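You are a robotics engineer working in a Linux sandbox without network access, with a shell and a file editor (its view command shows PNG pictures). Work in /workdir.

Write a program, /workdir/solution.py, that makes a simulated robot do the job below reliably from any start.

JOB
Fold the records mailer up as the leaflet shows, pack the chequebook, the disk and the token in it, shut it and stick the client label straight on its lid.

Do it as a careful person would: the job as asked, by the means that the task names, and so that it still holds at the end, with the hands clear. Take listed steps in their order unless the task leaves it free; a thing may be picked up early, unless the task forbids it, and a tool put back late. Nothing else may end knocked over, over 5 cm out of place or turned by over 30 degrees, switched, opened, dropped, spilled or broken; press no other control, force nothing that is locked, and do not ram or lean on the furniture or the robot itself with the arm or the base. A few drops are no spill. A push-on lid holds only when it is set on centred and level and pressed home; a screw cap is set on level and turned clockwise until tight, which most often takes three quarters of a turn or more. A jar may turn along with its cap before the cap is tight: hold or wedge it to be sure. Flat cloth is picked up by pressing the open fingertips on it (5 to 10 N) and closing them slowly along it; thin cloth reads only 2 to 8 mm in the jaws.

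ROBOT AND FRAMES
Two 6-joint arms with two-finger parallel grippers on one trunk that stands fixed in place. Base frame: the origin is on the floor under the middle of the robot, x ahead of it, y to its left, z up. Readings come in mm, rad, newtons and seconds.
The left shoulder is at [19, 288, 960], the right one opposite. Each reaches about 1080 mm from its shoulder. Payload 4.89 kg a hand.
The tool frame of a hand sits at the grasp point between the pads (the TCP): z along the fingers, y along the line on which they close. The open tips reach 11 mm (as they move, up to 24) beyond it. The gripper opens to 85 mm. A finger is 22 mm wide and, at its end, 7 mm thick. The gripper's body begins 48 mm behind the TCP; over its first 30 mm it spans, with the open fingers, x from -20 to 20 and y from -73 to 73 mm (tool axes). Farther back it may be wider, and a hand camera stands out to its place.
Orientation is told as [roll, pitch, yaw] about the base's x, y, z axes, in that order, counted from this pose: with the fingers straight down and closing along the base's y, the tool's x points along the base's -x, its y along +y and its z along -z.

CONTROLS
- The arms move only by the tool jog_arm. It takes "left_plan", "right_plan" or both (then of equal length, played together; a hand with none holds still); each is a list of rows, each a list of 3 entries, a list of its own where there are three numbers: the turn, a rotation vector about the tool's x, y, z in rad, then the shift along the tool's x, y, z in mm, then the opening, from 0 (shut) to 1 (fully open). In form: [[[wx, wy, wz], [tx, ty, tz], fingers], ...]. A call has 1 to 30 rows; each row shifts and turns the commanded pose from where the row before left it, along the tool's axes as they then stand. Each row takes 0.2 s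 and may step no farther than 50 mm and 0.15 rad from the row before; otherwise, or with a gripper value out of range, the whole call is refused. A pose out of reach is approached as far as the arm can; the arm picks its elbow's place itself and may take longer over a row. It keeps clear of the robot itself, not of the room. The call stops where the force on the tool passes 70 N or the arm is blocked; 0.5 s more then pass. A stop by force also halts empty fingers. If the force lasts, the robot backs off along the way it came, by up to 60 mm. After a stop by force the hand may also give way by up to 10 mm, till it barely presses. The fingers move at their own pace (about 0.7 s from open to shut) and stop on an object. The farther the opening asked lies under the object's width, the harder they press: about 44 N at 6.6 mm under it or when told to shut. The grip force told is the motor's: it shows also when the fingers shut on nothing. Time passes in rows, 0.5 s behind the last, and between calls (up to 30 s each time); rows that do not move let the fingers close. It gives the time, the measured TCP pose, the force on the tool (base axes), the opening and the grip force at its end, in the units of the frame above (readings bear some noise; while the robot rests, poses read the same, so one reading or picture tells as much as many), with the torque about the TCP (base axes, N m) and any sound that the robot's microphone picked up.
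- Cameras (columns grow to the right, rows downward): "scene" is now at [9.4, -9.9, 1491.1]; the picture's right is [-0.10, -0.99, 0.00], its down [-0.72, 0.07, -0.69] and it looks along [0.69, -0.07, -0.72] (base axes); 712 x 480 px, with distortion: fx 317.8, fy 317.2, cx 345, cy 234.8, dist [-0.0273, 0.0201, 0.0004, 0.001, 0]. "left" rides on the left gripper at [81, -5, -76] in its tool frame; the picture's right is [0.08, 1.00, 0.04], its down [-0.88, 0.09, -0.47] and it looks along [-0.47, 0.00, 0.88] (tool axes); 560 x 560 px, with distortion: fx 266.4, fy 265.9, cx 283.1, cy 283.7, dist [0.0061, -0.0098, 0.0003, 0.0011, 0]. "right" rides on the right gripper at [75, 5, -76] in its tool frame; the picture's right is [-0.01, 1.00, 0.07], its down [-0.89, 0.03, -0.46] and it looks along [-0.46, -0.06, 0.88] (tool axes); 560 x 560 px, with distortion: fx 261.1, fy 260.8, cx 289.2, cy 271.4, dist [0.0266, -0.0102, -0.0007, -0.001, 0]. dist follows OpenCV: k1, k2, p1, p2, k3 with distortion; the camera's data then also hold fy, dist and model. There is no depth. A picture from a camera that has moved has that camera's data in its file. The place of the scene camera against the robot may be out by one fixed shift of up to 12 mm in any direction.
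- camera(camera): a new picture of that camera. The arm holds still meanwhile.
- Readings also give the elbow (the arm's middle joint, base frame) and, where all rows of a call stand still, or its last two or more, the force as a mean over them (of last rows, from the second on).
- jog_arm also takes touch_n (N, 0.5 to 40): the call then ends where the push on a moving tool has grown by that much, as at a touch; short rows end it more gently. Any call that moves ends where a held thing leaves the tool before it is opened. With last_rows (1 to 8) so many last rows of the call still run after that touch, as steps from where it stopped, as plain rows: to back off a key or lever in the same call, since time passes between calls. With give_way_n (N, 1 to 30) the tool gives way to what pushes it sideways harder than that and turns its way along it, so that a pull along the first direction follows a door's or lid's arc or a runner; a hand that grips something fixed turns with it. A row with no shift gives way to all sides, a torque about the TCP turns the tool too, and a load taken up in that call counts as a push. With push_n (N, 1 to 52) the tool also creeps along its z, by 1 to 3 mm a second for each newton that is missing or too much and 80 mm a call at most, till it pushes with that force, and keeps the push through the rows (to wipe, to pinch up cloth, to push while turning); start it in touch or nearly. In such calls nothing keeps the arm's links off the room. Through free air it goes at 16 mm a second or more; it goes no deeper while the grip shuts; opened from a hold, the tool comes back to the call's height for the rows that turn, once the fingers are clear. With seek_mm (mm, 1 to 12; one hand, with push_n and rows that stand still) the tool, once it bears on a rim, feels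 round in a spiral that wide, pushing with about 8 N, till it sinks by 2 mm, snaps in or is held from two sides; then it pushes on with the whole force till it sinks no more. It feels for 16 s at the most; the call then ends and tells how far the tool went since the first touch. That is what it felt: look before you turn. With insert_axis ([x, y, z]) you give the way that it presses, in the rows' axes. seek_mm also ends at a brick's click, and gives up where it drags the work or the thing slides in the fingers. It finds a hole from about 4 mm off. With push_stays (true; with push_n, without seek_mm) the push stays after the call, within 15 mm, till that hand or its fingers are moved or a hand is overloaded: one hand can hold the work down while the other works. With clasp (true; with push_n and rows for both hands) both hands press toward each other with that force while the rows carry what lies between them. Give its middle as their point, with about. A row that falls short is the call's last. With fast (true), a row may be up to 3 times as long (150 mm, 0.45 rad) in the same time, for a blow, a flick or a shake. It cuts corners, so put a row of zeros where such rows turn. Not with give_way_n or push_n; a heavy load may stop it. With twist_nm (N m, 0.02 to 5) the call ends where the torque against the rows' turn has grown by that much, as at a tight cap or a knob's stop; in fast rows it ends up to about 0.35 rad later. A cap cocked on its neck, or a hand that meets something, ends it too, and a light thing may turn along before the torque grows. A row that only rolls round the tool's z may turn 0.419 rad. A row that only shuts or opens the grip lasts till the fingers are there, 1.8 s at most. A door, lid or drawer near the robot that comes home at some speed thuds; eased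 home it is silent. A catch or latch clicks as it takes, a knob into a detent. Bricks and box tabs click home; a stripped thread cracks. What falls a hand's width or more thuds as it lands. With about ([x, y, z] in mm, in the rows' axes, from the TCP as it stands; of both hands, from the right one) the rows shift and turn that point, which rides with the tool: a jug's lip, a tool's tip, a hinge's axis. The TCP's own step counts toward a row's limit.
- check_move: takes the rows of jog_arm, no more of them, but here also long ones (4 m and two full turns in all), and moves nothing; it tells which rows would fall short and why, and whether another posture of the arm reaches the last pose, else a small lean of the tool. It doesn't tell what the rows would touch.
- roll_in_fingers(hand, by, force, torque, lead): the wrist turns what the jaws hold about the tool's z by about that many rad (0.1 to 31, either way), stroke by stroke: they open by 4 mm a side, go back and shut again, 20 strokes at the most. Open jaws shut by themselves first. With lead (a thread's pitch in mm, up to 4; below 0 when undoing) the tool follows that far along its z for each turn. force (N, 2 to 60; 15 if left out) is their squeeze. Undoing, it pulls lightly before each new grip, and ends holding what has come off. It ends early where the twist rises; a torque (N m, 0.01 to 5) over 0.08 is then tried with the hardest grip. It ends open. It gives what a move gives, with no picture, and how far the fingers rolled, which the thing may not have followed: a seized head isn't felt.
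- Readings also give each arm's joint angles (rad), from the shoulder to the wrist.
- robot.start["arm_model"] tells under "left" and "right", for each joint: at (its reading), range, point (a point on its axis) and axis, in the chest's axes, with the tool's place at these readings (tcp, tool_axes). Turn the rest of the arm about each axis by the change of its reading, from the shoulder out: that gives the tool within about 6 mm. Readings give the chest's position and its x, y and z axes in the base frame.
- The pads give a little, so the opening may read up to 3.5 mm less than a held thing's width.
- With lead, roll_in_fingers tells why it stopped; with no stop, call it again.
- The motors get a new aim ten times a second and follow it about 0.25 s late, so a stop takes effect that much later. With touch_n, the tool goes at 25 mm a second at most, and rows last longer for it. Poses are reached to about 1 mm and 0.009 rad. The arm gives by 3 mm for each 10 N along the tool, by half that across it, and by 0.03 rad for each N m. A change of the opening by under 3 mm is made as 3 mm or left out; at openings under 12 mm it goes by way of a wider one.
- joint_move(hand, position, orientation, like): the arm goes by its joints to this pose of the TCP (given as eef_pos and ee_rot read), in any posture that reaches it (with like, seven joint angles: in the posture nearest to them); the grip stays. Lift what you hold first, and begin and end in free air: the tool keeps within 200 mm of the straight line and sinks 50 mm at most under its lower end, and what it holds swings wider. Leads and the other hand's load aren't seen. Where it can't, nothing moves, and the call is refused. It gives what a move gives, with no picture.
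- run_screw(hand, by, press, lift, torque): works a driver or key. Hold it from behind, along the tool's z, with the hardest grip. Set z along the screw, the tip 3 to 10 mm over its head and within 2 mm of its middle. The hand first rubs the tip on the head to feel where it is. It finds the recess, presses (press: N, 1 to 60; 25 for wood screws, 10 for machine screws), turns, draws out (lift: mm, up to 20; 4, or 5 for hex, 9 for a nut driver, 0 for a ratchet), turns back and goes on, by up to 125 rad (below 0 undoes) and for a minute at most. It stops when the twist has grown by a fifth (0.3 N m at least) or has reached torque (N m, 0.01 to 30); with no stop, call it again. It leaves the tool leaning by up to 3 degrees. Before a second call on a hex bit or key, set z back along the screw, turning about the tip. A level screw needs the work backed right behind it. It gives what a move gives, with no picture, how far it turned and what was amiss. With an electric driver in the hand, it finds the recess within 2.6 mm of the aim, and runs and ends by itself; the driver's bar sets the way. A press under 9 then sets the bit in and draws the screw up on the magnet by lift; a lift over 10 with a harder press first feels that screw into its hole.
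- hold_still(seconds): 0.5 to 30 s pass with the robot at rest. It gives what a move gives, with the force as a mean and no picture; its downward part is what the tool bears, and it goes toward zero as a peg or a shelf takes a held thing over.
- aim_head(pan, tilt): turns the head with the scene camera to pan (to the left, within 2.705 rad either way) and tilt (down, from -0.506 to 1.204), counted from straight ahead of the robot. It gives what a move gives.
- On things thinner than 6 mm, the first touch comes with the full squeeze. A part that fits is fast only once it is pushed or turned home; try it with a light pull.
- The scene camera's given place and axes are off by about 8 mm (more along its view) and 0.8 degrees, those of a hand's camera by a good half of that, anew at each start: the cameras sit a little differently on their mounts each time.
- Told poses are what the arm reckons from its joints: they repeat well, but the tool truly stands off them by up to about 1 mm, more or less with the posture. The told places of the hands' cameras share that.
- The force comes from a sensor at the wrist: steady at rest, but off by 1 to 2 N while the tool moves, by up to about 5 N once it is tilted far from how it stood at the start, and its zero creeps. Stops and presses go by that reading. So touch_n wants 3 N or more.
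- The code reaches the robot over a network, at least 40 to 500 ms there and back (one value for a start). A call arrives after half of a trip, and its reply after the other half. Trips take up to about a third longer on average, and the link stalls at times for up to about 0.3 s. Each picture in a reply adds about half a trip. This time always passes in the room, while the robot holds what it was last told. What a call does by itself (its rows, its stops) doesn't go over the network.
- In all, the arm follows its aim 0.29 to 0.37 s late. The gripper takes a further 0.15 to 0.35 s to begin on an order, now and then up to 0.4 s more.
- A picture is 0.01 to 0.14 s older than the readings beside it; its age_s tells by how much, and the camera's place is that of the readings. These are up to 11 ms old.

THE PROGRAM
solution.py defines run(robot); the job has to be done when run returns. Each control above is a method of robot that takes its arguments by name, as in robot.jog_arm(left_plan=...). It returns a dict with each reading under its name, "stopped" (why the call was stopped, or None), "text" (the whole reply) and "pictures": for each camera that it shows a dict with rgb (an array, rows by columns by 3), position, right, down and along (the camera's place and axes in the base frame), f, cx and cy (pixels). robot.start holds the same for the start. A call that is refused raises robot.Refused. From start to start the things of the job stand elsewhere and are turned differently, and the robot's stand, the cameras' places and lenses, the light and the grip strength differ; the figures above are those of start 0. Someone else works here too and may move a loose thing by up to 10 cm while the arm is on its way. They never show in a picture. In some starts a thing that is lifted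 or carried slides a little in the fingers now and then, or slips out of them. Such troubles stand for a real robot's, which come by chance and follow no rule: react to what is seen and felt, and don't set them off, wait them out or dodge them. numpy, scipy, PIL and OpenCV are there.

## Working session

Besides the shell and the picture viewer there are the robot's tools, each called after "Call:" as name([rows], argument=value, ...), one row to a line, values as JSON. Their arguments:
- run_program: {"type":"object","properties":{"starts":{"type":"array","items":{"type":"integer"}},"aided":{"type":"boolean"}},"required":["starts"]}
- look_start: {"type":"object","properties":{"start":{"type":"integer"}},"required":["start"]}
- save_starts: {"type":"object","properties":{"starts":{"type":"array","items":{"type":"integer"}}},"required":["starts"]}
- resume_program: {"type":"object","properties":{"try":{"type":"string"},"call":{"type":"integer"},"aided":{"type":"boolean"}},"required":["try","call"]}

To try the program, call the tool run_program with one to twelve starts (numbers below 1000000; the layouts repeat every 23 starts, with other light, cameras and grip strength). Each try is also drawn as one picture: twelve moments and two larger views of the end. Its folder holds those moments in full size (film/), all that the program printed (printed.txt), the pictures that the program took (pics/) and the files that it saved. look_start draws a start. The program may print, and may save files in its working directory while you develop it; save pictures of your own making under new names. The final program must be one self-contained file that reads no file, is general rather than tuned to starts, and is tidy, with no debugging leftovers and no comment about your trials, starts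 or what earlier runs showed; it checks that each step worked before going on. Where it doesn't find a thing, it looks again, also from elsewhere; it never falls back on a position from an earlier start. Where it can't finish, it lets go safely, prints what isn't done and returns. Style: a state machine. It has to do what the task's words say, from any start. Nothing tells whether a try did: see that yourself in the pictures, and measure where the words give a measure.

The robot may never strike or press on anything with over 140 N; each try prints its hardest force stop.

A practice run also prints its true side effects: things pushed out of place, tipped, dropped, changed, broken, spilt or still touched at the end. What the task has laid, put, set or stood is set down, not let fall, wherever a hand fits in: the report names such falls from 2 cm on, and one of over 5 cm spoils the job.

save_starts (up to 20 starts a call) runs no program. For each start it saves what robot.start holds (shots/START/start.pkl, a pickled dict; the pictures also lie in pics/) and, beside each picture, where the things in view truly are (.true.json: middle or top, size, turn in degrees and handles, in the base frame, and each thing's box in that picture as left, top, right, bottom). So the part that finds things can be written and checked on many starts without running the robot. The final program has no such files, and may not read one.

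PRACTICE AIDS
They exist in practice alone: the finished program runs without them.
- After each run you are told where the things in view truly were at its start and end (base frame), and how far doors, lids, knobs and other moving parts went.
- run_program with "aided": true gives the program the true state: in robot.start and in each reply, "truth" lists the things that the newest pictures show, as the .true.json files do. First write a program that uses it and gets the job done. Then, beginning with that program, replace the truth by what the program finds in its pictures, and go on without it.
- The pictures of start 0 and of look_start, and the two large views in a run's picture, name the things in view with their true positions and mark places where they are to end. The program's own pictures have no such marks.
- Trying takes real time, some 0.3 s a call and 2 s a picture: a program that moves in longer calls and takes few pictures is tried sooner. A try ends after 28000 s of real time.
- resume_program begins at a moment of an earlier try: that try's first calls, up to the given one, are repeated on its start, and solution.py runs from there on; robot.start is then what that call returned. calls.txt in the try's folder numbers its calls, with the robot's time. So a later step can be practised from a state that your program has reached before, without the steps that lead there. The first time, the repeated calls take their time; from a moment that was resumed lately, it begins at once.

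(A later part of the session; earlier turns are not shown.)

Call:
run_program(starts=[1,2,3,5,10,22], aided=true)

```text
start 1: the program ran to its end; ended at 263 s after 166 calls; force stops 0; side effects: records front is still touched; records left side is still touched; picture: runs/045_start1/film.png
truly, at the start (base frame, mm): records mailer middle [809.0, -531.0, 746.0], turned -46.0 degrees; chequebook middle [828.0, -116.0, 752.0], turned -53.0 degrees; records mailer inside top [811.0, -528.0, 747.0], turned -46.0 degrees; disk middle [632.0, -71.0, 751.0], turned -55.0 degrees; token middle [723.0, -212.0, 752.0], turned 56.0 degrees; client label middle [1049.0, -563.0, 815.0], turned -48.0 degrees; records mailer left front ear middle [663.0, -513.0, 746.0], turned to -0.0 degrees (shut 90.0, open 0.0); records mailer left inner wall middle [669.0, -386.0, 746.0], turned to -0.0 degrees (shut 90.0, open 0.0); records mailer left wall top middle [695.0, -413.0, 746.0], turned to -0.0 degrees (shut 90.0, open 0.0); records mailer left outer wall middle [721.0, -440.0, 746.0], turned to -0.0 degrees (shut 90.0, open 0.0)
truly, at the end (base frame, mm): records mailer middle [668.0, -247.0, 746.0], turned -93.0 degrees; chequebook middle [458.0, -31.0, 748.0], turned -3.0 degrees; records mailer inside top [672.0, -247.0, 747.0], turned -93.0 degrees; disk middle [381.0, -132.0, 748.0], turned -3.0 degrees; token middle [420.0, -220.0, 748.0], turned -3.0 degrees; client label middle [1049.0, -563.0, 815.0], turned -48.0 degrees; records mailer left back ear middle [723.0, -156.0, 787.0], turned to 75.7 degrees (shut 90.0, open 0.0); records mailer front wall middle [603.0, -243.0, 779.0], turned to 79.8 degrees (shut 90.0, open 0.0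); records mailer left outer wall middle [675.0, -125.0, 761.0], turned to 26.9 degrees (shut 90.0, open 0.0); records mailer right front ear middle [622.0, -341.0, 783.0], turned to 70.6 degrees (shut 90.0, open 0.0); records mailer left wall top middle [677.0, -92.0, 779.0], turned to 1.0 degrees (shut 90.0, open 0.0); records mailer left front ear middle [633.0, -148.0, 783.0], turned to 69.4 degrees (shut 90.0, open 0.0); records mailer back wall middle [742.0, -251.0, 777.0], turned to 64.7 degrees (shut 90.0, open 0.0); records mailer right outer wall middle [661.0, -367.0, 764.0], turned to 32.8 degrees (shut 90.0, open 0.0); records mailer left lid wing middle [800.0, -149.0, 852.0], turned to 0.2 degrees (shut 90.0, open 0.0); records mailer left inner wall middle [679.0, -59.0, 797.0], turned to 1.1 degrees (shut 90.0, open 0.0)
truly, parts that move: records mailer left front ear turns from 90 (shut) to 0 (open) degrees: -0 at the start, -77.8 to 136.1 on the way, 69.4 at the end; records mailer left inner wall turns from 90 (shut) to 0 (open) degrees: -0 at the start, -0 to 6.5 on the way, 1.1 at the end; records mailer left wall top turns from 90 (shut) to 0 (open) degrees: -0 at the start, -0.3 to 7.1 on the way, 1 at the end; records mailer left outer wall turns from 90 (shut) to 0 (open) degrees: -0 at the start, -7.8 to 88.8 on the way, 26.9 at the end; records mailer left back ear turns from 90 (shut) to 0 (open) degrees: 0 at the start, -65.8 to 135.9 on the way, 75.7 at the end; records mailer front wall turns from 90 (shut) to 0 (open) degrees: 0 at the start, 0 to 161.5 on the way, 79.8 at the end; records mailer back wall turns from 90 (shut) to 0 (open) degrees: -0 at the start, -0.5 to 158.7 on the way, 64.7 at the end; records mailer left lid wing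 turns from 90 (shut) to 0 (open) degrees: 0 at the start, 0 to 0.2 on the way, 0.2 at the end
nd_by:2 R 260,-90,190 F-1,0,0 g0.0 
116 raise_sid:5 L -35,-62,31 F1,1,-1 g30.1 
120 raise_sid:6 L -35,-62,30 F0,2,-1 g2.9 
121 raise_sid:7 L -35,-65,30 F-2,-1,8 g2.9 F=80 
122 fold_ears:4 R 165,-122,24 F0,0,0 g0.0 M(2,0,0 y0 t0) 
123 fold_ears:5 R 64,-29,29 F1,0,-1 g0.0 M(1,0,0 y0 t0) RFe=138 
124 fold_ears:6 R 165,-7,30 F0,-1,-1 g0.0 RFe=71 
125 fold_ears:4 R 165,122,23 F0,-1,-1 g0.0 M(2,-1,0 y0 t0) 
126 fold_ears:5 R 62,30,29 F0,0,0 g0.0 M(1,0,0 y0 t0) RFe=97 RBe=138 
127 fold_ears:6 R 164,8,30 F-1,-1,-1 g0.0 M(1,-1,0 y0 t0) B=78 RFe=71 RBe=71 
128 raise_sid:9 L -38,-65,36 F5,-3,8 g2.9 M(0,0,11 y0 t6) F=82 LO=6 RO=-7 
129 raise_sid:11 R 255,0,9 F0,0,-1 g0.0 M(-1,1,11 y0 t6) LFe=-40 RO=-2 
133 raise_sid:12 R 222,-0,19 F0,0,-2 g0.0 RO=2 
134 raise_sid:13 L -36,-64,30 F-8,-5,16 g2.9 M(0,1,0 y0 t0) F=80 LFe=-38 LO=1 RO=11 RT=6 RI=5 
135 raise_sid:15 R 84,1,127 F1,0,-2 g0.0 M(0,1,1 y0 t1) B=75 RFe=89 RBe=89 RO=89 RT=8 RI=7 
136 raise_sid:16 R 240,1,72 F-1,-1,-1 g0.0 RFe=75 RBe=71 RO=40 RT=1 RI=1 
137 raise_rig:3 L -36,-63,30 F-2,0,7 g2.9 M(1,1,1 y0 t1) 
138 raise_rig:4 L -36,-64,30 F0,1,-2 g24.8 
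== raise_left_side call 138 t=216
139 stand_by:2 L -262,-89,183 F1,1,-1 g24.8 
140 stand_by:2 L -259,-90,190 F0,0,-1 g24.8 
144 raise_sid:5 R 37,-62,31 F0,-1,0 g30.1 M(0,0,1 y0 t1) 
148 raise_sid:6 R 36,-61,31 F-1,0,1 g2.9 M(-1,0,1 y0 t1) F=84 RFe=77 RO=34 
149 raise_sid:7 R 36,-64,29 F-2,1,8 g2.9 F=80 RFe=71 
150 fold_ears:4 L -166,-122,24 F-1,1,-2 g0.0 M(0,0,1 y0 t1) 
151 fold_ears:5 L -64,-30,28 F-1,0,-2 g0.0 LFe=136 LBe=-29 
152 fold_ears:6 L -165,-8,30 F0,0,-1 g0.0 LFe=69 
153 fold_ears:4 L -166,122,24 F-1,0,-2 g0.0 
154 fold_ears:5 L -63,31,29 F-1,0,-1 g0.0 M(0,-1,0 y0 t0) LFe=93 LBe=136 
155 fold_ears:6 L -165,8,30 F0,0,-2 g0.0 M(-1,-1,0 y0 t0) LFe=69 LBe=69 
156 raise_sid:9 R 39,-65,36 F-1,-4,11 g2.9 M(0,-1,10 y0 t7) LO=-8 
157 raise_sid:11 L -255,-0,9 F0,0,-2 g0.0 M(0,0,11 y0 t7) B=71 LO=-2 
161 raise_sid:12 L -223,-0,20 F-1,0,-2 g0.0 LO=1 
162 raise_sid:13 R 35,-63,30 F-1,-3,19 g2.9 M(0,1,0 y0 t0) LO=11 LT=6 LI=5 
163 raise_sid:15 L -84,1,126 F-1,1,-1 g0.0 M(-1,1,0 y0 t0) LFe=89 LBe=89 LO=89 LT=7 LI=6 
164 raise_sid:16 L -241,0,72 F-1,0,-1 g0.0 B=65 LFe=74 LO=40 LT=1 LI=1 
== square_walls call 164 t=259
165 square_wa:6 L -90,40,59 F2,2,7 g35.3 LFe=73 LBe=90 LO=38 
166 square_wa:6 L -85,44,14 F0,0,-1 g34.0 LFe=70 LBe=76 LO=26 
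TROUBLE the left hand fell short of its place
END B=65 Lid=-15 F=80 Tk=2 LBe=76 RBe=71 LFe=70 RFe=71 LO=26 RO=34 RT=1 RI=1 LT=1 LI=1

start 2: the program ran to its end; ended at 383 s after 208 calls; force stops 0; side effects: records right front ear is still touched; records right inner is still touched; records front is still touched; picture: runs/045_start2/film.png
truly, at the start (base frame, mm): records mailer middle [800.0, -291.0, 740.0], turned -44.0 degrees; chequebook middle [730.0, -24.0, 746.0], turned 120.0 degrees; records mailer inside top [802.0, -288.0, 741.0], turned -44.0 degrees; disk middle [613.0, -78.0, 746.0], turned -136.0 degrees; token middle [705.0, 85.0, 746.0], turned 134.0 degrees; client label middle [1079.0, -345.0, 809.0], turned -40.0 degrees; records mailer left front ear middle [654.0, -277.0, 740.0], turned to -0.0 degrees (shut 90.0, open 0.0); records mailer front wall middle [734.0, -357.0, 740.0], turned to 0.0 degrees (shut 90.0, open 0.0); records mailer left inner wall middle [656.0, -151.0, 740.0], turned to -0.0 degrees (shut 90.0, open 0.0); records mailer left wall top middle [683.0, -177.0, 740.0], turned to -0.0 degrees (shut 90.0, open 0.0); records mailer left outer wall middle [710.0, -203.0, 740.0], turned to 0.0 degrees (shut 90.0, open 0.0); records mailer right front ear middle [817.0, -436.0, 740.0], turned to -0.0 degrees (shut 90.0, open 0.0); records mailer left lid wing middle [854.0, -84.0, 740.0], turned to 0.0 degrees (shut 90.0, open 0.0); records mailer left back ear middle [782.0, -145.0, 740.0], turned to 0.0 degrees (shut 90.0, open 0.0)
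truly, at the end (base frame, mm): records mailer middle [654.0, -85.0, 740.0], turned -86.0 degrees; chequebook middle [419.0, 100.0, 742.0], turned 4.0 degrees; records mailer inside top [658.0, -85.0, 741.0], turned -86.0 degrees; disk middle [358.0, -12.0, 742.0], turned -175.0 degrees; token middle [409.0, -93.0, 742.0], turned -175.0 degrees; client label middle [1079.0, -345.0, 809.0], turned -40.0 degrees; records mailer right back ear middle [697.0, -168.0, 776.0], turned to 93.4 degrees (shut 90.0, open 0.0); records mailer right front ear middle [622.0, -173.0, 777.0], turned to 93.2 degrees (shut 90.0, open 0.0); records mailer right inner wall middle [663.0, -207.0, 754.0], turned to 38.6 degrees (shut 90.0, open 0.0); records mailer right outer wall middle [663.0, -210.0, 740.0], turned to -0.0 degrees (shut 90.0, open 0.0); records mailer right wall top middle [665.0, -242.0, 743.0], turned to 126.8 degrees (shut 90.0, open 0.0); records mailer front wall middle [590.0, -89.0, 774.0], turned to 80.7 degrees (shut 90.0, open 0.0); records mailer back wall middle [717.0, -81.0, 774.0], turned to 83.2 degrees (shut 90.0, open 0.0); records mailer lid middle [743.0, -79.0, 862.0], turned to -14.9 degrees (shut 90.0, open 0.0); records mailer left front ear middle [608.0, 8.0, 777.0], turned to 70.9 degrees (shut 90.0, open 0.0); records mailer left back ear middle [686.0, 13.0, 776.0], turned to 71.4 degrees (shut 90.0, open 0.0)
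truly, parts that move: records mailer left front ear turns from 90 (shut) to 0 (open) degrees: -0 at the start, -76.2 to 137.8 on the way, 70.9 at the end; records mailer front wall turns from 90 (shut) to 0 (open) degrees: 0 at the start, 0 to 161.4 on the way, 80.7 at the end; records mailer left inner wall turns from 90 (shut) to 0 (open) degrees: -0 at the start, -1.4 to 5.4 on the way, -1.4 at the end; records mailer left wall top turns from 90 (shut) to 0 (open) degrees: -0 at the start, -0.3 to 16 on the way, 16 at the end; records mailer left outer wall turns from 90 (shut) to 0 (open) degrees: 0 at the start, -8.8 to 11.6 on the way, 9.9 at the end; records mailer right front ear turns from 90 (shut) to 0 (open) degrees: -0 at the start, -76.2 to 135.9 on the way, 93.2 at the end; records mailer left lid wing turns from 90 (shut) to 0 (open) degrees: 0 at the start, 0 to 0.8 on the way, 0.8 at the end; records mailer left back ear turns from 90 (shut) to 0 (open) degrees: 0 at the start, -49.7 to 137.8 on the way, 71.4 at the end
67 LBe=78 
165 square_wa:7 L -89,42,34 F-4,1,0 g3.1 M(-1,0,0 y0 t0) LBe=90 
166 square_wa:8 L -88,37,32 F-5,2,0 g3.1 B=76 
167 square_wa:11 L -88,36,31 F-5,2,0 g3.1 B=80 
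168 square_wa:11 L -89,34,29 F-4,2,1 g3.1 B=83 
169 square_wa:11 L -88,33,28 F-6,3,0 g3.1 B=86 
170 square_wa:11 L -88,31,26 F-6,2,0 g3.1 M(-1,-1,0 y0 t0) B=89 
171 square_wa:11 L -88,30,26 F-7,2,1 g3.1 M(-1,0,1 y0 t1) B=92 
172 square_wa:11 L -88,29,28 F-7,3,8 g3.1 M(-1,-1,2 y0 t2) F=82 
173 square_wa:14 L -88,30,25 F-6,-1,5 g3.1 M(-1,-1,0 y0 t0) F=80 B=91 RO=6 
174 square_wa:15 R 36,-60,29 F2,-3,12 g2.8 F=90 LO=8 
175 square_wa:16 R 36,-60,29 F0,0,-1 g24.8 F=86 LO=10 
== roll_right_wall call 175 t=317
176 roll_over:4 R 262,3,13 F1,0,-2 g16.1 
177 roll_over:4 R 266,-0,23 F1,0,-3 g16.1 M(0,-1,0 y0 t0) 
181 roll_over:9 R 113,-1,104 F2,0,-2 g80.3 M(0,-2,0 y-1 t0) RI=12 
182 roll_over:10 R 65,-1,50 F2,0,1 g80.3 RFe=98 RBe=98 RO=2 RI=10 
183 roll_over:17 R 85,-1,25 F-3,1,0 g14.3 RO=-0 RT=156 RI=8 
184 roll_over:17 R 85,-1,25 F-2,1,0 g14.3 M(1,-2,0 y-1 t0) 
== lock_right_wall call 184 t=340
185 lock_righ:1 L -87,30,26 F0,-1,0 g3.1 M(0,-2,1 y-1 t0) 
186 lock_righ:2 L -87,30,26 F-2,0,0 g24.8 M(0,-2,0 y-1 t0) LBe=78 
187 press_tab:6 L 10,-60,106 F-2,1,0 g0.0 M(1,-2,0 y-1 t0) F=82 B=88 
188 press_tab:7 L 88,-45,86 F-2,1,0 g0.0 
189 press_tab:8 L 88,-45,76 F-1,1,0 g0.0 left hand): the force on the tool changed 
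190 press_tab:10 L 88,-46,74 F2,-1,24 g0.0 F=81 B=86 RFe=96 RBe=97 
191 press_tab:11 R 88,-1,25 F0,-1,1 g10.5 M(0,-2,0 y-1 t0) B=84 RFe=93 RBe=93 RT=129 RI=36 right hand): the held thing left the tool;
192 press_tab:11 R 88,0,26 F0,-2,2 g10.5 
193 press_tab:10 L 88,-46,73 F0,0,30 g0.0 
194 press_tab:11 R 86,0,25 F2,-1,1 g13.3 
195 press_tab:10 L 88,-46,72 F1,0,40 g0.0 RT=130 RI=35 
196 press_tab:11 R 87,-0,25 F0,0,2 g9.3 
197 press_tab:10 L 87,-46,72 F1,0,44 g0.0 
198 press_tab:11 R 87,-0,25 F1,0,2 g13.3 
199 press_tab:10 L 87,-46,72 F0,-2,47 g0.0 
200 press_tab:11 R 87,-0,25 F2,-2,3 g10.5 
201 press_tab:10 L 87,-45,72 F1,0,49 g0.0 
202 press_tab:11 R 86,-0,25 F2,-1,3 g13.6 
203 press_tab:10 L 87,-46,72 F1,0,51 g0.0 
204 press_tab:11 R 87,-0,25 F-1,-2,3 g8.4 RT=127 RI=38 
205 press_tab:10 L 87,-46,72 F0,-2,56 g0.0 
206 press_tab:11 R 86,-0,25 F-1,-1,2 g13.3 
207 press_tab:10 L 87,-46,72 F1,-1,55 g0.0 
208 press_tab:11 R 87,-0,25 F-1,-1,0 g10.5 
TROUBLE the tabs of the right wall have not clicked home
END B=84 Lid=-14 F=81 Tk=1 LBe=78 RBe=93 LFe=71 RFe=93 LO=10 RO=-0 RT=127 RI=38 LT=16 LI=-1

start 3: the program ran to its end; ended at 259 s after 167 calls; force stops 1, the hardest at 81 N; side effects: records front is still touched; records left back ear is still touched; picture: runs/045_start3/film.png
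truly, at the start (base frame, mm): records mailer middle [806.0, -287.0, 750.0], turned -48.0 degrees; chequebook middle [573.0, -12.0, 756.0], turned -35.0 degrees; records mailer inside top [809.0, -285.0, 751.0], turned -48.0 degrees; disk middle [827.0, 7.0, 757.0], turned -19.0 degrees; token middle [719.0, 108.0, 756.0], turned -41.0 degrees; client label middle [1079.0, -349.0, 819.0], turned -42.0 degrees; records mailer left front ear middle [661.0, -264.0, 750.0], turned to -0.0 degrees (shut 90.0, open 0.0); records mailer front wall middle [736.0, -349.0, 750.0], turned to 0.0 degrees (shut 90.0, open 0.0); records mailer left inner wall middle [672.0, -137.0, 750.0], turned to -0.0 degrees (shut 90.0, open 0.0); records mailer right front ear middle [812.0, -434.0, 750.0], turned to -0.0 degrees (shut 90.0, open 0.0); records mailer left wall top middle [697.0, -165.0, 750.0], turned to -0.0 degrees (shut 90.0, open 0.0); records mailer left outer wall middle [722.0, -194.0, 750.0], turned to 0.0 degrees (shut 90.0, open 0.0); records mailer left back ear middle [799.0, -141.0, 750.0], turned to 0.0 degrees (shut 90.0, open 0.0); records mailer left lid wing middle [874.0, -85.0, 750.0], turned to 0.0 degrees (shut 90.0, open 0.0); records mailer right outer wall middle [889.0, -381.0, 750.0], turned to 0.0 degrees (shut 90.0, open 0.0)
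truly, at the end (base frame, mm): records mailer middle [684.0, -82.0, 750.0], turned -91.0 degrees; chequebook middle [436.0, 119.0, 752.0], turned 3.0 degrees; records mailer inside top [688.0, -82.0, 751.0], turned -91.0 degrees; disk middle [370.0, 8.0, 753.0], turned 3.0 degrees; token middle [418.0, -74.0, 752.0], turned 3.0 degrees; client label middle [1079.0, -350.0, 819.0], turned -42.0 degrees; records mailer left back ear middle [724.0, 20.0, 784.0], turned to 55.3 degrees (shut 90.0, open 0.0); records mailer front wall middle [618.0, -81.0, 784.0], turned to 79.1 degrees (shut 90.0, open 0.0); records mailer right front ear middle [642.0, -177.0, 787.0], turned to 71.6 degrees (shut 90.0, open 0.0); records mailer left lid wing middle [769.0, 22.0, 872.0], turned to 0.4 degrees (shut 90.0, open 0.0); records mailer left outer wall middle [685.0, 43.0, 756.0], turned to 9.2 degrees (shut 90.0, open 0.0); records mailer left front ear middle [644.0, 15.0, 787.0], turned to 69.9 degrees (shut 90.0, open 0.0); records mailer left wall top middle [685.0, 81.0, 762.0], turned to 0.7 degrees (shut 90.0, open 0.0); records mailer right outer wall middle [682.0, -202.0, 768.0], turned to 31.6 degrees (shut 90.0, open 0.0); records mailer back wall middle [745.0, -83.0, 785.0], turned to 86.7 degrees (shut 90.0, open 0.0); records mailer right back ear middle [717.0, -175.0, 785.0], turned to 79.3 degrees (shut 90.0, open 0.0)
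truly, parts that move: records mailer left front ear turns from 90 (shut) to 0 (open) degrees: -0 at the start, -78.9 to 136.7 on the way, 69.9 at the end; records mailer front wall turns from 90 (shut) to 0 (open) degrees: 0 at the start, 0 to 161.7 on the way, 79.1 at the end; records mailer left inner wall turns from 90 (shut) to 0 (open) degrees: -0 at the start, -0 to 7 on the way, 1.3 at the end; records mailer right front ear turns from 90 (shut) to 0 (open) degrees: -0 at the start, -78.9 to 140.3 on the way, 71.6 at the end; records mailer left wall top turns from 90 (shut) to 0 (open) degrees: -0 at the start, -0.6 to 7.7 on the way, 0.7 at the end; records mailer left outer wall turns from 90 (shut) to 0 (open) degrees: 0 at the start, -9.7 to 89.1 on the way, 9.2 at the end; records mailer left back ear turns from 90 (shut) to 0 (open) degrees: 0 at the start, -76 to 133.6 on the way, 55.3 at the end; records mailer left lid wing turns from 90 (shut) to 0 (open) degrees: 0 at the start, 0 to 0.4 on the way, 0.4 at the end
,-9,29 F-3,-3,-2 g0.0 M(-1,0,0 y0 t0) RFe=72 
126 fold_ears:4 R 165,122,24 F-3,-3,-2 g0.0 M(0,0,0 y0 t0) 
127 fold_ears:5 R 62,31,30 F-1,-2,-2 g0.0 M(-1,0,0 y0 t0) B=80 RFe=95 RBe=137 
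128 fold_ears:6 R 166,9,31 F-3,-3,-2 g0.0 M(0,-1,0 y0 t0) RFe=72 RBe=70 
129 raise_sid:9 L -39,-64,35 F1,-1,10 g2.8 M(-1,-1,11 y0 t6) F=82 LO=5 RO=-7 
130 raise_sid:11 R 254,0,9 F-3,-3,-2 g0.0 M(-2,-1,11 y0 t6) RO=-2 
134 raise_sid:12 R 221,0,19 F-3,-3,-3 g0.0 RO=2 
135 raise_sid:13 L -35,-63,29 F-6,-2,15 g3.1 M(0,0,0 y0 t0) F=80 LO=0 RO=11 RT=6 RI=6 
136 raise_sid:15 R 84,-0,125 F-2,-3,-2 g0.0 M(1,0,1 y0 t1) B=77 RFe=89 RBe=89 RO=89 RT=8 RI=7 
137 raise_sid:16 R 241,-0,71 F-4,-3,-3 g0.0 RFe=75 RBe=71 RO=40 RT=1 RI=1 
138 raise_rig:3 L -34,-64,29 F-1,-1,7 g2.8 
139 raise_rig:4 L -34,-64,29 F-1,0,2 g24.8 M(1,-1,1 y0 t0) RBe=70 RO=39 
== raise_left_side call 139 t=212
140 stand_by:2 L -259,-110,188 F-1,0,1 g24.8 
141 stand_by:2 L -259,-109,190 F-1,0,1 g24.8 
145 raise_sid:5 R 35,-61,30 F-2,-1,0 g30.1 M(0,0,1 y0 t0) 
149 raise_sid:6 R 35,-61,29 F-2,-1,-1 g2.8 M(0,-1,1 y0 t0) F=85 RFe=79 RO=37 
150 raise_sid:7 R 36,-64,28 F0,-1,6 g2.8 M(0,0,1 y0 t1) F=80 RFe=73 
151 fold_ears:4 L -165,-121,24 F-2,0,3 g0.0 M(1,0,1 y0 t1) 
152 fold_ears:5 L -64,-29,29 F-3,1,3 g0.0 LFe=137 LBe=-32 
153 fold_ears:6 L -165,-7,30 F-2,0,3 g0.0 M(0,0,1 y0 t1) LFe=70 
154 fold_ears:4 L -166,122,25 F-3,0,4 g0.0 
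155 fold_ears:5 L -63,31,30 F-3,-1,4 g0.0 M(1,0,0 y0 t0) B=73 LFe=96 RFe=72 LBe=134 RO=36 
156 fold_ears:6 L -165,8,31 F-2,0,3 g0.0 M(0,0,0 y0 t0) LFe=70 LBe=68 
157 raise_sid:9 R 39,-64,35 F-3,-2,4 g3.1 M(1,-1,12 y1 t7) LO=-10 
158 raise_sid:11 L -255,-0,9 F-3,0,3 g0.0 M(1,-1,12 y0 t8) B=71 LO=-2 
162 raise_sid:12 L -222,-0,20 F-3,0,3 g0.0 LO=0 
163 raise_sid:13 R 35,-64,28 F1,-3,11 g2.8 M(0,-1,0 y0 t0) LO=11 LT=6 LI=5 
164 raise_sid:15 L -83,1,125 F-3,0,4 g0.0 LFe=89 LBe=89 LO=89 LT=8 LI=7 
165 raise_sid:16 L -241,0,71 F-2,1,4 g0.0 B=69 LFe=74 LT=1 LI=1 
== square_walls call 165 t=254
166 square_wa:6 L -91,41,55 F-12,-12,41 g36.9 M(7,4,0 y-4 t0) B=92 LFe=70 LBe=45 RBe=88 LO=1 RO=32 
167 square_wa:6 L -91,43,55 F0,0,2 g34.7 M(7,5,0 y-3 t0) F=79 B=91 LBe=55 RBe=86 LO=3 left hand): the force on the tool passed i stops so far: 1, the hardest at 81 N
TROUBLE stopped in row 1 (left hand): the force on the tool passed its limit at 81 N (the readings are from after the stop); the commanded pose is now the measured one
END B=91 Lid=-16 F=79 LFe=70 Tk=2 LBe=55 RBe=86 RFe=72 LO=3 RO=32 RT=1 RI=1 LT=1 LI=1

start 5: the program ran to its end; ended at 267 s after 162 calls; force stops 1, the hardest at 113 N; side effects: records front is still touched; records left back ear is still touched; picture: runs/045_start5/film.png
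truly, at the start (base frame, mm): records mailer middle [746.0, -462.0, 731.0], turned -50.0 degrees; chequebook middle [686.0, -57.0, 737.0], turned -5.0 degrees; records mailer inside top [749.0, -460.0, 732.0], turned -50.0 degrees; disk middle [545.0, -119.0, 736.0], turned 176.0 degrees; token middle [785.0, -151.0, 737.0], turned 27.0 degrees; client label middle [1008.0, -566.0, 800.0], turned -50.0 degrees; records mailer left front ear middle [602.0, -434.0, 731.0], turned to -0.0 degrees (shut 90.0, open 0.0); records mailer left inner wall middle [617.0, -309.0, 731.0], turned to -0.0 degrees (shut 90.0, open 0.0); records mailer left wall top middle [641.0, -337.0, 731.0], turned to -0.0 degrees (shut 90.0, open 0.0); records mailer left outer wall middle [665.0, -366.0, 731.0], turned to -0.0 degrees (shut 90.0, open 0.0); records mailer front wall middle [675.0, -522.0, 731.0], turned to 0.0 degrees (shut 90.0, open 0.0); records mailer left back ear middle [743.0, -316.0, 731.0], turned to 0.0 degrees (shut 90.0, open 0.0); records mailer left lid wing middle [820.0, -262.0, 731.0], turned to 0.0 degrees (shut 90.0, open 0.0); records mailer right front ear middle [749.0, -609.0, 731.0], turned to -0.0 degrees (shut 90.0, open 0.0)
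truly, at the end (base frame, mm): records mailer middle [635.0, -236.0, 731.0], turned -95.0 degrees; chequebook middle [436.0, -14.0, 733.0], turned -5.0 degrees; records mailer inside top [639.0, -236.0, 733.0], turned -95.0 degrees; disk middle [357.0, -114.0, 733.0], turned 176.0 degrees; token middle [391.0, -202.0, 733.0], turned -5.0 degrees; client label middle [1008.0, -566.0, 800.0], turned -50.0 degrees; records mailer front wall middle [570.0, -230.0, 765.0], turned to 79.7 degrees (shut 90.0, open 0.0); records mailer left back ear middle [692.0, -141.0, 770.0], turned to 63.5 degrees (shut 90.0, open 0.0); records mailer right front ear middle [585.0, -330.0, 768.0], turned to 66.9 degrees (shut 90.0, open 0.0); records mailer left lid wing middle [761.0, -141.0, 842.0], turned to 0.2 degrees (shut 90.0, open 0.0); records mailer left outer wall middle [645.0, -117.0, 751.0], turned to 35.6 degrees (shut 90.0, open 0.0); records mailer left wall top middle [648.0, -87.0, 773.0], turned to 1.2 degrees (shut 90.0, open 0.0); records mailer left front ear middle [603.0, -137.0, 768.0], turned to 71.9 degrees (shut 90.0, open 0.0); records mailer left inner wall middle [650.0, -58.0, 796.0], turned to 1.3 degrees (shut 90.0, open 0.0); records mailer right outer wall middle [624.0, -357.0, 748.0], turned to 29.2 degrees (shut 90.0, open 0.0); records mailer back wall middle [706.0, -242.0, 763.0], turned to 69.0 degrees (shut 90.0, open 0.0)
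truly, parts that move: records mailer left front ear turns from 90 (shut) to 0 (open) degrees: -0 at the start, -75.9 to 140.2 on the way, 71.9 at the end; records mailer left inner wall turns from 90 (shut) to 0 (open) degrees: -0 at the start, -0 to 6.8 on the way, 1.3 at the end; records mailer left wall top turns from 90 (shut) to 0 (open) degrees: -0 at the start, -0.6 to 7.6 on the way, 1.2 at the end; records mailer left outer wall turns from 90 (shut) to 0 (open) degrees: -0 at the start, -9.7 to 88.7 on the way, 35.6 at the end; records mailer front wall turns from 90 (shut) to 0 (open) degrees: 0 at the start, 0 to 161.2 on the way, 79.7 at the end; records mailer left back ear turns from 90 (shut) to 0 (open) degrees: 0 at the start, -61.4 to 137.5 on the way, 63.5 at the end; records mailer left lid wing turns from 90 (shut) to 0 (open) degrees: 0 at the start, 0 to 0.2 on the way, 0.2 at the end; records mailer right front ear turns from 90 (shut) to 0 (open) degrees: -0 at the start, -75.9 to 134.4 on the way, 66.9 at the end
66,-122,23 F0,-1,0 g0.0 
119 fold_ears:5 R 64,-28,29 F0,-1,0 g0.0 M(-1,-3,0 y0 t0) RFe=134 
120 fold_ears:6 R 165,-8,30 F-1,-2,0 g0.0 M(0,-3,0 y0 t0) RFe=69 
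121 fold_ears:4 R 165,122,24 F0,-2,-1 g0.0 RBe=-35 
122 fold_ears:5 R 62,30,29 F1,-1,0 g0.0 M(-1,-3,0 y0 t0) B=80 RFe=94 RBe=140 
123 fold_ears:6 R 165,8,30 F0,-1,-1 g0.0 RFe=69 RBe=72 
124 raise_sid:9 L -39,-65,35 F4,-4,9 g2.9 M(-2,-2,12 y0 t6) F=82 LO=6 RO=-8 
125 raise_sid:11 R 255,0,8 F0,-2,0 g0.0 M(-2,-1,12 y0 t6) LFe=-38 LBe=-31 RO=-2 
129 raise_sid:12 R 221,0,19 F0,-1,-1 g0.0 RO=2 
130 raise_sid:13 L -37,-64,29 F-4,-5,16 g3.2 M(-1,-1,0 y0 t0) F=80 B=78 LO=1 RO=11 RT=6 RI=5 
131 raise_sid:15 R 84,-0,126 F1,-2,-1 g0.0 M(-1,0,1 y0 t1) B=76 RFe=89 RBe=89 RO=89 RT=7 RI=7 
132 raise_sid:16 R 241,0,71 F-1,-2,-1 g0.0 RFe=74 RO=40 RT=1 RI=1 
133 raise_rig:3 L -36,-64,29 F-3,-2,9 g2.9 M(0,0,1 y0 t1) LBe=-30 
134 raise_rig:4 L -36,-64,30 F1,0,0 g24.8 M(0,-1,1 y0 t0) RO=39 
== raise_left_side call 134 t=218
135 stand_by:2 L -259,-86,184 F2,0,0 g24.8 RBe=72 
136 stand_by:2 L -259,-88,191 F1,0,0 g24.8 
140 raise_sid:5 R 35,-62,31 F0,-1,0 g29.9 
144 raise_sid:6 R 35,-61,30 F0,0,0 g2.9 M(-1,-1,1 y0 t1) F=84 RO=31 
145 raise_sid:7 R 35,-63,28 F-1,-1,8 g2.9 F=80 RFe=69 
146 fold_ears:4 L -165,-123,23 F1,0,1 g0.0 
147 fold_ears:5 L -64,-31,28 F0,1,0 g0.0 M(0,-1,1 y0 t1) LFe=140 
148 fold_ears:6 L -164,-9,29 F2,1,0 g0.0 LFe=72 
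149 fold_ears:4 L -165,122,23 F2,0,0 g0.0 M(-1,-1,1 y0 t1) RO=29 
150 fold_ears:5 L -62,31,29 F0,1,1 g0.0 M(-1,-1,0 y0 t0) B=75 LFe=96 RFe=68 LBe=138 
151 fold_ears:6 L -165,9,31 F2,0,0 g0.0 LFe=72 LBe=70 
152 raise_sid:9 R 39,-64,35 F-4,-2,6 g2.9 M(0,-1,12 y0 t7) LO=-10 
153 raise_sid:11 L -255,-0,8 F1,1,1 g0.0 B=71 LO=-1 
157 raise_sid:12 L -222,-1,19 F1,0,0 g0.0 LO=1 
158 raise_sid:13 R 35,-64,28 F-3,-1,12 g2.9 M(0,-1,1 y0 t0) LO=11 LT=6 LI=5 
159 raise_sid:15 L -84,1,125 F0,1,1 g0.0 M(0,-1,0 y0 t0) LFe=89 LBe=89 LO=89 LT=8 LI=7 
160 raise_sid:16 L -241,0,71 F2,1,0 g0.0 B=66 LFe=74 LO=40 LT=1 LI=1 
== square_walls call 160 t=263
161 square_wa:6 L -91,40,66 F-16,-19,57 g35.6 B=70 LBe=64 
162 square_wa:6 L -92,41,66 F-3,-4,8 g34.6 M(1,0,0 y0 t0) LFe=72 LO=36 left hand): the force on the tool passed i stops so far: 1, the hardest at 113 N
TROUBLE stopped in row 1 (left hand): the force on the tool passed its limit at 113 N (the readings are from after the stop); the commanded pose is now the measured one
END B=70 Lid=-15 F=80 Tk=1 LBe=64 RBe=72 LFe=72 RFe=68 LO=36 RO=29 RT=1 RI=1 LT=1 LI=1

start 10: the program ran to its end; ended at 267 s after 161 calls; force stops 1, the hardest at 89 N; side effects: records front is still touched; picture: runs/045_start10/film.png
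truly, at the start (base frame, mm): records mailer middle [807.0, -385.0, 736.0], turned -31.0 degrees; chequebook middle [756.0, -114.0, 742.0], turned -125.0 degrees; records mailer inside top [809.0, -381.0, 737.0], turned -31.0 degrees; disk middle [540.0, -222.0, 742.0], turned -28.0 degrees; token middle [696.0, -9.0, 742.0], turned -120.0 degrees; client label middle [1083.0, -437.0, 805.0], turned -41.0 degrees; records mailer left lid wing middle [813.0, -172.0, 736.0], turned to 0.0 degrees (shut 90.0, open 0.0); records mailer left front ear middle [662.0, -405.0, 736.0], turned to -0.0 degrees (shut 90.0, open 0.0); records mailer front wall middle [758.0, -464.0, 736.0], turned to 0.0 degrees (shut 90.0, open 0.0); records mailer left back ear middle [757.0, -247.0, 736.0], turned to 0.0 degrees (shut 90.0, open 0.0); records mailer left inner wall middle [635.0, -281.0, 736.0], turned to -0.0 degrees (shut 90.0, open 0.0)
truly, at the end (base frame, mm): records mailer middle [671.0, -176.0, 736.0], turned -89.0 degrees; chequebook middle [432.0, 18.0, 738.0], turned -176.0 degrees; records mailer inside top [675.0, -176.0, 737.0], turned -89.0 degrees; disk middle [369.0, -91.0, 738.0], turned 4.0 degrees; token middle [418.0, -174.0, 738.0], turned -176.0 degrees; client label middle [1083.0, -437.0, 805.0], turned -41.0 degrees; records mailer left back ear middle [711.0, -79.0, 774.0], turned to 71.2 degrees (shut 90.0, open 0.0); records mailer front wall middle [605.0, -177.0, 769.0], turned to 79.1 degrees (shut 90.0, open 0.0); records mailer right front ear middle [632.0, -273.0, 773.0], turned to 69.6 degrees (shut 90.0, open 0.0); records mailer left outer wall middle [668.0, -52.0, 745.0], turned to 14.7 degrees (shut 90.0, open 0.0); records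 mailer left front ear middle [628.0, -81.0, 773.0], turned to 70.3 degrees (shut 90.0, open 0.0); records mailer left wall top middle [667.0, -15.0, 754.0], turned to 0.3 degrees (shut 90.0, open 0.0); records mailer left lid wing middle [775.0, -68.0, 851.0], turned to -0.2 degrees (shut 90.0, open 0.0); records mailer right outer wall middle [674.0, -296.0, 755.0], turned to 33.1 degrees (shut 90.0, open 0.0); records mailer back wall middle [738.0, -174.0, 770.0], turned to 76.1 degrees (shut 90.0, open 0.0); records mailer left inner wall middle [666.0, 21.0, 764.0], turned to 0.4 degrees (shut 90.0, open 0.0)
truly, parts that move: records mailer left lid wing turns from 90 (shut) to 0 (open) degrees: 0 at the start, -0.2 to 0.2 on the way, -0.2 at the end; records mailer left front ear turns from 90 (shut) to 0 (open) degrees: -0 at the start, -39.2 to 137.5 on the way, 70.3 at the end; records mailer front wall turns from 90 (shut) to 0 (open) degrees: 0 at the start, 0 to 161.5 on the way, 79.1 at the end; records mailer left back ear turns from 90 (shut) to 0 (open) degrees: 0 at the start, -76.6 to 133.9 on the way, 71.2 at the end; records mailer left inner wall turns from 90 (shut) to 0 (open) degrees: -0 at the start, -0 to 6.7 on the way, 0.4 at the end; records mailer left outer wall turns from 90 (shut) to 0 (open) degrees: 0 at the start, -8.1 to 87.8 on the way, 14.7 at the end; records mailer left wall top turns from 90 (shut) to 0 (open) degrees: -0 at the start, -0.5 to 7.4 on the way, 0.3 at the end; records mailer back wall turns from 90 (shut) to 0 (open) degrees: -0 at the start, -0.6 to 161 on the way, 76.1 at the end
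e=135 RBe=-35 
119 fold_ears:6 R 165,-8,30 F-1,1,-1 g0.0 RFe=70 
120 fold_ears:4 R 164,121,24 F-1,0,0 g0.0 
121 fold_ears:5 R 62,31,28 F-1,2,-1 g0.0 M(-1,-2,0 y0 t0) B=80 RFe=94 RBe=139 
122 fold_ears:6 R 165,8,30 F-1,1,-1 g0.0 M(-1,-1,0 y0 t0) RFe=70 RBe=71 
123 raise_sid:9 L -39,-65,36 F2,-4,7 g2.8 M(-1,-1,10 y0 t6) F=82 LO=6 RO=-5 
124 raise_sid:11 R 255,-1,9 F-1,1,0 g0.0 M(-2,-1,10 y0 t6) RO=-2 
128 raise_sid:12 R 222,-0,20 F-1,1,-2 g0.0 M(-2,0,10 y0 t6) RO=3 
129 raise_sid:13 L -35,-64,31 F-8,-8,26 g3.2 M(0,1,0 y0 t0) F=80 LO=0 RO=11 RT=6 RI=6 
130 raise_sid:15 R 84,1,126 F-1,1,-1 g0.0 M(0,1,1 y0 t1) B=77 RFe=89 RBe=89 RO=89 
131 raise_sid:16 R 242,0,72 F-2,1,-1 g0.0 M(1,1,1 y0 t1) RFe=74 RBe=71 RO=40 RT=1 RI=1 
132 raise_rig:3 L -35,-63,30 F-1,0,10 g2.8 M(1,1,0 y0 t1) 
133 raise_rig:4 L -35,-64,31 F-1,0,-1 g24.8 M(1,0,0 y0 t0) 
== raise_left_side call 133 t=218
134 stand_by:2 L -261,-88,183 F0,0,-1 g24.8 
135 stand_by:2 L -259,-90,190 F0,0,0 g24.8 
139 raise_sid:5 R 34,-61,31 F0,0,0 g30.0 
143 raise_sid:6 R 34,-61,30 F0,1,0 g2.8 M(0,0,1 y0 t0) F=85 RFe=79 RO=37 
144 raise_sid:7 R 35,-63,30 F-1,0,8 g2.8 M(1,1,1 y0 t0) F=80 RFe=73 
145 fold_ears:4 L -165,-122,24 F-1,0,-2 g0.0 
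146 fold_ears:5 L -65,-30,28 F-2,1,-2 g0.0 M(2,2,1 y0 t1) LFe=138 LBe=-30 
147 fold_ears:6 L -165,-8,30 F-1,1,-2 g0.0 M(1,2,1 y0 t1) LFe=71 
148 fold_ears:4 L -166,122,23 F-1,1,-2 g0.0 RO=36 
149 fold_ears:5 L -62,30,29 F-3,1,-3 g0.0 M(1,2,0 y0 t0) LFe=96 RFe=71 LBe=134 
150 fold_ears:6 L -165,8,30 F-1,0,-2 g0.0 M(1,1,0 y0 t0) LFe=71 LBe=69 
151 raise_sid:9 R 39,-63,36 F-4,2,8 g3.2 M(2,1,11 y0 t7) LO=-8 
152 raise_sid:11 L -255,-0,9 F-2,0,-2 g0.0 M(3,0,11 y0 t7) B=74 LO=-2 
156 raise_sid:12 L -222,-0,20 F-2,0,-3 g0.0 LO=1 
157 raise_sid:13 R 36,-63,30 F1,0,20 g2.8 M(2,1,0 y0 t0) LO=11 LT=6 LI=5 
158 raise_sid:15 L -84,0,126 F-2,0,-2 g0.0 LFe=89 LBe=89 LO=88 LT=7 LI=7 
159 raise_sid:16 L -242,0,72 F-1,1,-3 g0.0 M(2,0,0 y0 t0) B=70 LFe=74 LT=1 LI=1 
== square_walls call 159 t=263
160 square_wa:6 L -90,38,63 F-17,-20,53 g36.4 M(2,1,0 y0 t0) B=77 LFe=71 LBe=59 LO=25 
161 square_wa:6 L -86,40,52 F0,-1,1 g34.4 M(6,5,0 y-3 t0) B=76 RFe=70 LBe=75 LO=15 RO=33 left hand): the force on the tool passed i stops so far: 1, the hardest at 89 N
TROUBLE stopped in row 1 (left hand): the force on the tool passed its limit at 89 N (the readings are from after the stop); the commanded pose is now the measured one
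END B=76 Lid=-16 F=80 Tk=2 LBe=75 RBe=71 RFe=70 LFe=71 LO=15 RO=33 RT=1 RI=1 LT=1 LI=1

start 22: the program ran to its end; ended at 49 s after 40 calls; force stops 0; side effects: records disk is still touched; picture: runs/045_start22/film.png
truly, at the start (base frame, mm): records mailer middle [826.0, -272.0, 735.0], turned -1.0 degrees; chequebook middle [483.0, -172.0, 741.0], turned 61.0 degrees; records mailer inside top [826.0, -268.0, 736.0], turned -1.0 degrees; disk middle [523.0, -37.0, 742.0], turned 0.0 degrees; token middle [627.0, -10.0, 741.0], turned 77.0 degrees; client label middle [1079.0, -157.0, 804.0], turned -4.0 degrees; records mailer left inner wall middle [625.0, -270.0, 735.0], turned to -0.0 degrees (shut 90.0, open 0.0); records mailer left front ear middle [711.0, -363.0, 735.0], turned to -0.0 degrees (shut 90.0, open 0.0); records mailer left wall top middle [663.0, -271.0, 735.0], turned to -0.0 degrees (shut 90.0, open 0.0); records mailer left lid wing middle [723.0, -86.0, 735.0], turned to 0.0 degrees (shut 90.0, open 0.0); records mailer left outer wall middle [701.0, -271.0, 735.0], turned to 0.0 degrees (shut 90.0, open 0.0); mailer leaflet middle [848.0, 191.0, 862.0], turned -8.0 degrees; records mailer tuck flap middle [829.0, 1.0, 735.0], turned to -0.0 degrees (shut 90.0, open 0.0); records mailer left back ear middle [713.0, -179.0, 735.0], turned to 0.0 degrees (shut 90.0, open 0.0); records mailer front wall middle [825.0, -365.0, 735.0], turned to 0.0 degrees (shut 90.0, open 0.0); records mailer lid middle [828.0, -87.0, 735.0], turned to -0.0 degrees (shut 90.0, open 0.0)
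truly, at the end (base frame, mm): records mailer middle [826.0, -272.0, 735.0], turned -1.0 degrees; chequebook middle [284.0, -184.0, 737.0], turned 41.0 degrees; records mailer inside top [826.0, -268.0, 736.0], turned -1.0 degrees; disk middle [301.0, -313.0, 784.0], turned 41.0 degrees; token middle [627.0, -10.0, 741.0], turned 77.0 degrees; client label middle [1079.0, -157.0, 804.0], turned -4.0 degrees; records mailer left inner wall middle [625.0, -270.0, 735.0], turned to 0.0 degrees (shut 90.0, open 0.0); records mailer left wall top middle [663.0, -271.0, 735.0], turned to 0.0 degrees (shut 90.0, open 0.0); mailer leaflet middle [848.0, 191.0, 862.0], turned -8.0 degrees; records mailer left outer wall middle [701.0, -271.0, 735.0], turned to 0.0 degrees (shut 90.0, open 0.0); records mailer left front ear middle [711.0, -363.0, 735.0], turned to -0.0 degrees (shut 90.0, open 0.0); records mailer left back ear middle [713.0, -179.0, 735.0], turned to 0.0 degrees (shut 90.0, open 0.0)
truly, parts that move: records mailer left inner wall turns from 90 (shut) to 0 (open) degrees: -0 at the start, -0 to -0 on the way, 0 at the end; records mailer left front ear turns from 90 (shut) to 0 (open) degrees: -0 at the start, -0 to -0 on the way, -0 at the end; records mailer left wall top turns from 90 (shut) to 0 (open) degrees: -0 at the start, -0 to -0 on the way, 0 at the end; records mailer left lid wing turns from 90 (shut) to 0 (open) degrees: 0 at the start, 0 to 0 on the way, 0 at the end; records mailer left outer wall turns from 90 (shut) to 0 (open) degrees: 0 at the start, 0 to 0 on the way, 0 at the end; records mailer tuck flap turns from 90 (shut) to 0 (open) degrees: -0 at the start, -0 to -0 on the way, -0 at the end; records mailer left back ear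 turns from 90 (shut) to 0 (open) degrees: 0 at the start, 0 to 0 on the way, 0 at the end; records mailer front wall turns from 90 (shut) to 0 (open) degrees: 0 at the start, 0 to 0 on the way, 0 at the end
== survey call 0 t=0
1 stand_cle:3 L -312,503,302 F0,-1,0 g85.2 M(0,0,0 y0 t0) 
2 _survey:5 R -112,36,322 F0,1,-1 g85.2 
4 _survey:5 R -63,-73,271 F0,0,-1 g85.2 
6 _survey:5 R -131,156,271 F0,1,-1 g85.2 
8 stand_cle:3 R -303,-356,303 F0,0,0 g85.2 
9 _survey:8 L -217,242,307 F-2,-1,-1 g85.2 
11 _survey:8 L -262,157,307 F-1,0,0 g85.2 
13 stand_cle:3 L -312,504,303 F0,-1,0 g85.2 
== clear_space call 16 t=24
17 stand_cle:3 L -311,503,303 F0,0,0 g85.2 
21 pick:3 R -344,97,50 F0,0,0 g69.2 
25 pick:7 R -344,96,8 F0,0,0 g69.2 
26 pick:8 R -344,96,4 F0,0,0 g51.2 
27 clear_spa:6 R -543,83,8 F0,0,0 g51.2 
28 set_down:1 R -543,83,0 F-1,0,1 g51.2 right hand): the force on the tool changed
29 set_down:3 R -543,83,2 F0,0,0 g60.0 
33 pick:3 R -305,232,47 F1,0,0 g70.0 
37 pick:7 R -305,232,9 F0,0,0 g70.0 
38 pick:8 R -305,232,5 F0,0,1 g52.0 
39 clear_spa:6 R -525,-46,47 F0,0,-1 g52.0  right hand out of reach, approached as far as the arm can: row 11 (row 11: the arm would m
40 clear_spa:6 R -525,-46,47 F0,0,-1 g52.0  right hand out of reach, approached as far as the arm can: row 1 (row 1: the arm would mee
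TROUBLE the right hand fell short of its place
END
```

```bash
cd /workdir; grep -n "RO=" runs/045_start2/printed.txt | cut -c1-150 | head -20; sed -n '/== raise_left_side/,/== square/p' runs/045_start2/printed.txt | cut -c1-140 | head -24; ls runs/045_start2/film; for s in 1 2 3 5 10; do sed -n '/== fetch_blank/,/== raise_right/p' runs/045_start$s/printed.txt | grep -E "fetch_bla:(7|19)|raise_bac:(1[2-9])|raise_fro:[6-9]" | cut -c1-120 | cut -d' ' -f2,5-; echo; done | head -60
```

```text
81:125 raise_sid:9 L -39,-65,34 F2,-2,5 g2.8 M(-2,-2,11 y0 t6) F=82 LO=6 RO=-6 
82:126 raise_sid:11 R 256,0,9 F1,0,-2 g0.0 M(-3,-1,11 y0 t6) LFe=-39 RO=-2 
83:130 raise_sid:12 R 223,-0,19 F1,0,-3 g0.0 M(-3,0,11 y0 t6) RO=2 
84:131 raise_sid:13 L -36,-64,29 F-3,-2,11 g2.8 M(-2,0,0 y0 t0) F=80 LO=1 RO=11 RT=6 RI=5 
116:173 square_wa:14 L -88,30,25 F-6,-1,5 g3.1 M(-1,-1,0 y0 t0) F=80 B=91 RO=6 
123:182 roll_over:10 R 65,-1,50 F2,0,1 g80.3 RFe=98 RBe=98 RO=2 RI=10 
124:183 roll_over:17 R 85,-1,25 F-3,1,0 g14.3 RO=-0 RT=156 RI=8 
152:END B=84 Lid=-14 F=81 Tk=1 LBe=78 RBe=93 LFe=71 RFe=93 LO=10 RO=-0 RT=127 RI=38 LT=16 LI=-1
== raise_left_side call 135 t=246
136 stand_by:2 L -261,-91,190 F-1,0,-1 g24.8 
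140 raise_sid:5 R 36,-62,30 F0,-1,-1 g30.1 
144 raise_sid:6 R 36,-62,29 F0,0,-1 g2.8 M(-1,-1,0 y0 t0) F=85 
145 raise_sid:7 R 35,-64,29 F-2,1,3 g2.8 M(-2,-1,0 y0 t0) F=80 
146 fold_ears:4 L -166,-121,23 F-2,0,0 g0.0 
147 fold_ears:5 L -65,-28,29 F-2,2,-1 g0.0 LFe=138 LBe=-28 
148 fold_ears:6 L -166,-7,31 F0,1,0 g0.0 LFe=71 
149 fold_ears:4 L -165,122,23 F-2,1,0 g0.0 
150 fold_ears:5 L -62,31,28 F-3,0,1 g0.0 B=75 LFe=98 LBe=138 
151 fold_ears:6 L -165,8,30 F-1,0,0 g0.0 LFe=71 LBe=71 
152 raise_sid:9 R 39,-64,35 F-3,-3,7 g2.8 M(-1,-1,11 y0 t7) LO=-9 
153 raise_sid:11 L -254,-0,8 F-1,0,0 g0.0 M(-1,0,11 y0 t7) B=69 LO=-2 
157 raise_sid:12 L -222,-0,19 F-2,0,-1 g0.0 M(-1,0,12 y0 t7) LO=1 
158 raise_sid:13 R 35,-63,29 F-1,-2,15 g2.8 M(-1,0,0 y0 t0) LO=12 LT=6 LI=5 
159 raise_sid:15 L -84,0,125 F-2,0,0 g0.0 M(-2,-1,0 y0 t0) LT=16 
160 raise_sid:16 L -241,-0,71 F-1,1,0 g0.0 LI=-1 
== square_walls call 160 t=296
00_0s.png
01_33s.png
02_48s.png
03_75s.png
04_94s.png
05_131s.png
06_156s.png
07_199s.png
08_232s.png
09_300s.png
10_341s.png
11_383s.png
fetch_bla:7 F3,-6,10 g36.7 M(1,0,0 y0 t0) 
fetch_bla:19 F0,0,-1 g54.7 B=12 
raise_bac:12 F1,-1,-1 g0.0 B=84 Lid=7 
raise_bac:14 F-4,6,24 g0.0 B=159 Lid=-38 LBe=-66 RBe=-66 
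raise_bac:15 F1,-1,-2 g0.0 B=81 RBe=-36 
raise_fro:6 F-2,-13,19 g0.0 F=162 LFe=-78 RFe=-78 
raise_fro:7 F2,1,-1 g0.0 F=84 LFe=-38 RFe=-38 

fetch_bla:7 F2,1,8 g36.9 M(-1,-1,0 y0 t0) 
fetch_bla:19 F0,0,-1 g55.5 M(0,0,0 y0 t0) 
raise_bac:12 F0,1,1 g0.0 B=84 Lid=7 
raise_bac:14 F-1,9,31 g0.0 B=154 Lid=-31 LBe=-50 RBe=-50 
raise_bac:15 F0,0,0 g0.0 B=81 LBe=-35 
raise_fro:6 F0,-11,24 g0.0 F=161 LFe=-76 RFe=-76 
raise_fro:7 F-2,0,-1 g0.0 F=85 LFe=-38 RFe=-38 

fetch_bla:7 F-1,-4,10 g36.9 M(-1,0,0 y0 t0) 
fetch_bla:19 F-2,-2,-2 g54.9 M(1,14,1 y-1 t1) 
raise_bac:12 F-2,-1,-1 g0.0 B=84 Lid=7 
raise_bac:14 F-5,9,23 g0.0 B=161 Lid=-41 LBe=-76 RBe=-76 
raise_bac:15 F-3,-3,-2 g0.0 B=81 RBe=-37 
raise_fro:6 F-2,-16,24 g0.0 F=162 LFe=-79 RFe=-79 
raise_fro:7 F0,-1,3 g0.0 M(0,0,0 y0 t0) F=86 LFe=-39 RFe=-39 

fetch_bla:7 F0,-1,10 g36.7 M(-1,-1,0 y0 t0) 
fetch_bla:19 F0,-1,0 g55.4 M(-2,-3,1 y0 t1) B=12 
raise_bac:12 F-1,-1,0 g0.0 B=84 Lid=7 
raise_bac:14 F-2,9,28 g0.0 B=158 Lid=-37 LBe=-61 RBe=-61 
raise_bac:15 F-1,-2,-1 g0.0 B=81 RBe=-36 
raise_fro:6 F-2,-11,21 g0.0 F=161 LFe=-76 RFe=-76 
raise_fro:7 F0,0,1 g0.0 F=83 LFe=-37 RFe=-37 

fetch_bla:7 F-2,-2,11 g36.8 M(-1,-1,0 y0 t0) 
fetch_bla:19 F-1,1,-1 g55.2 B=11 
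raise_bac:12 F0,0,1 g0.0 B=85 Lid=7 
raise_bac:14 F-2,7,25 g0.0 B=161 Lid=-41 LBe=-77 RBe=-77 
raise_bac:15 F-1,0,0 g0.0 M(1,0,0 y0 t0) B=81 RBe=-37 
raise_fro:6 F-2,-12,19 g0.0 F=162 RFe=-78 
raise_fro:7 F-2,1,-2 g0.0 F=86 RFe=-39 
```

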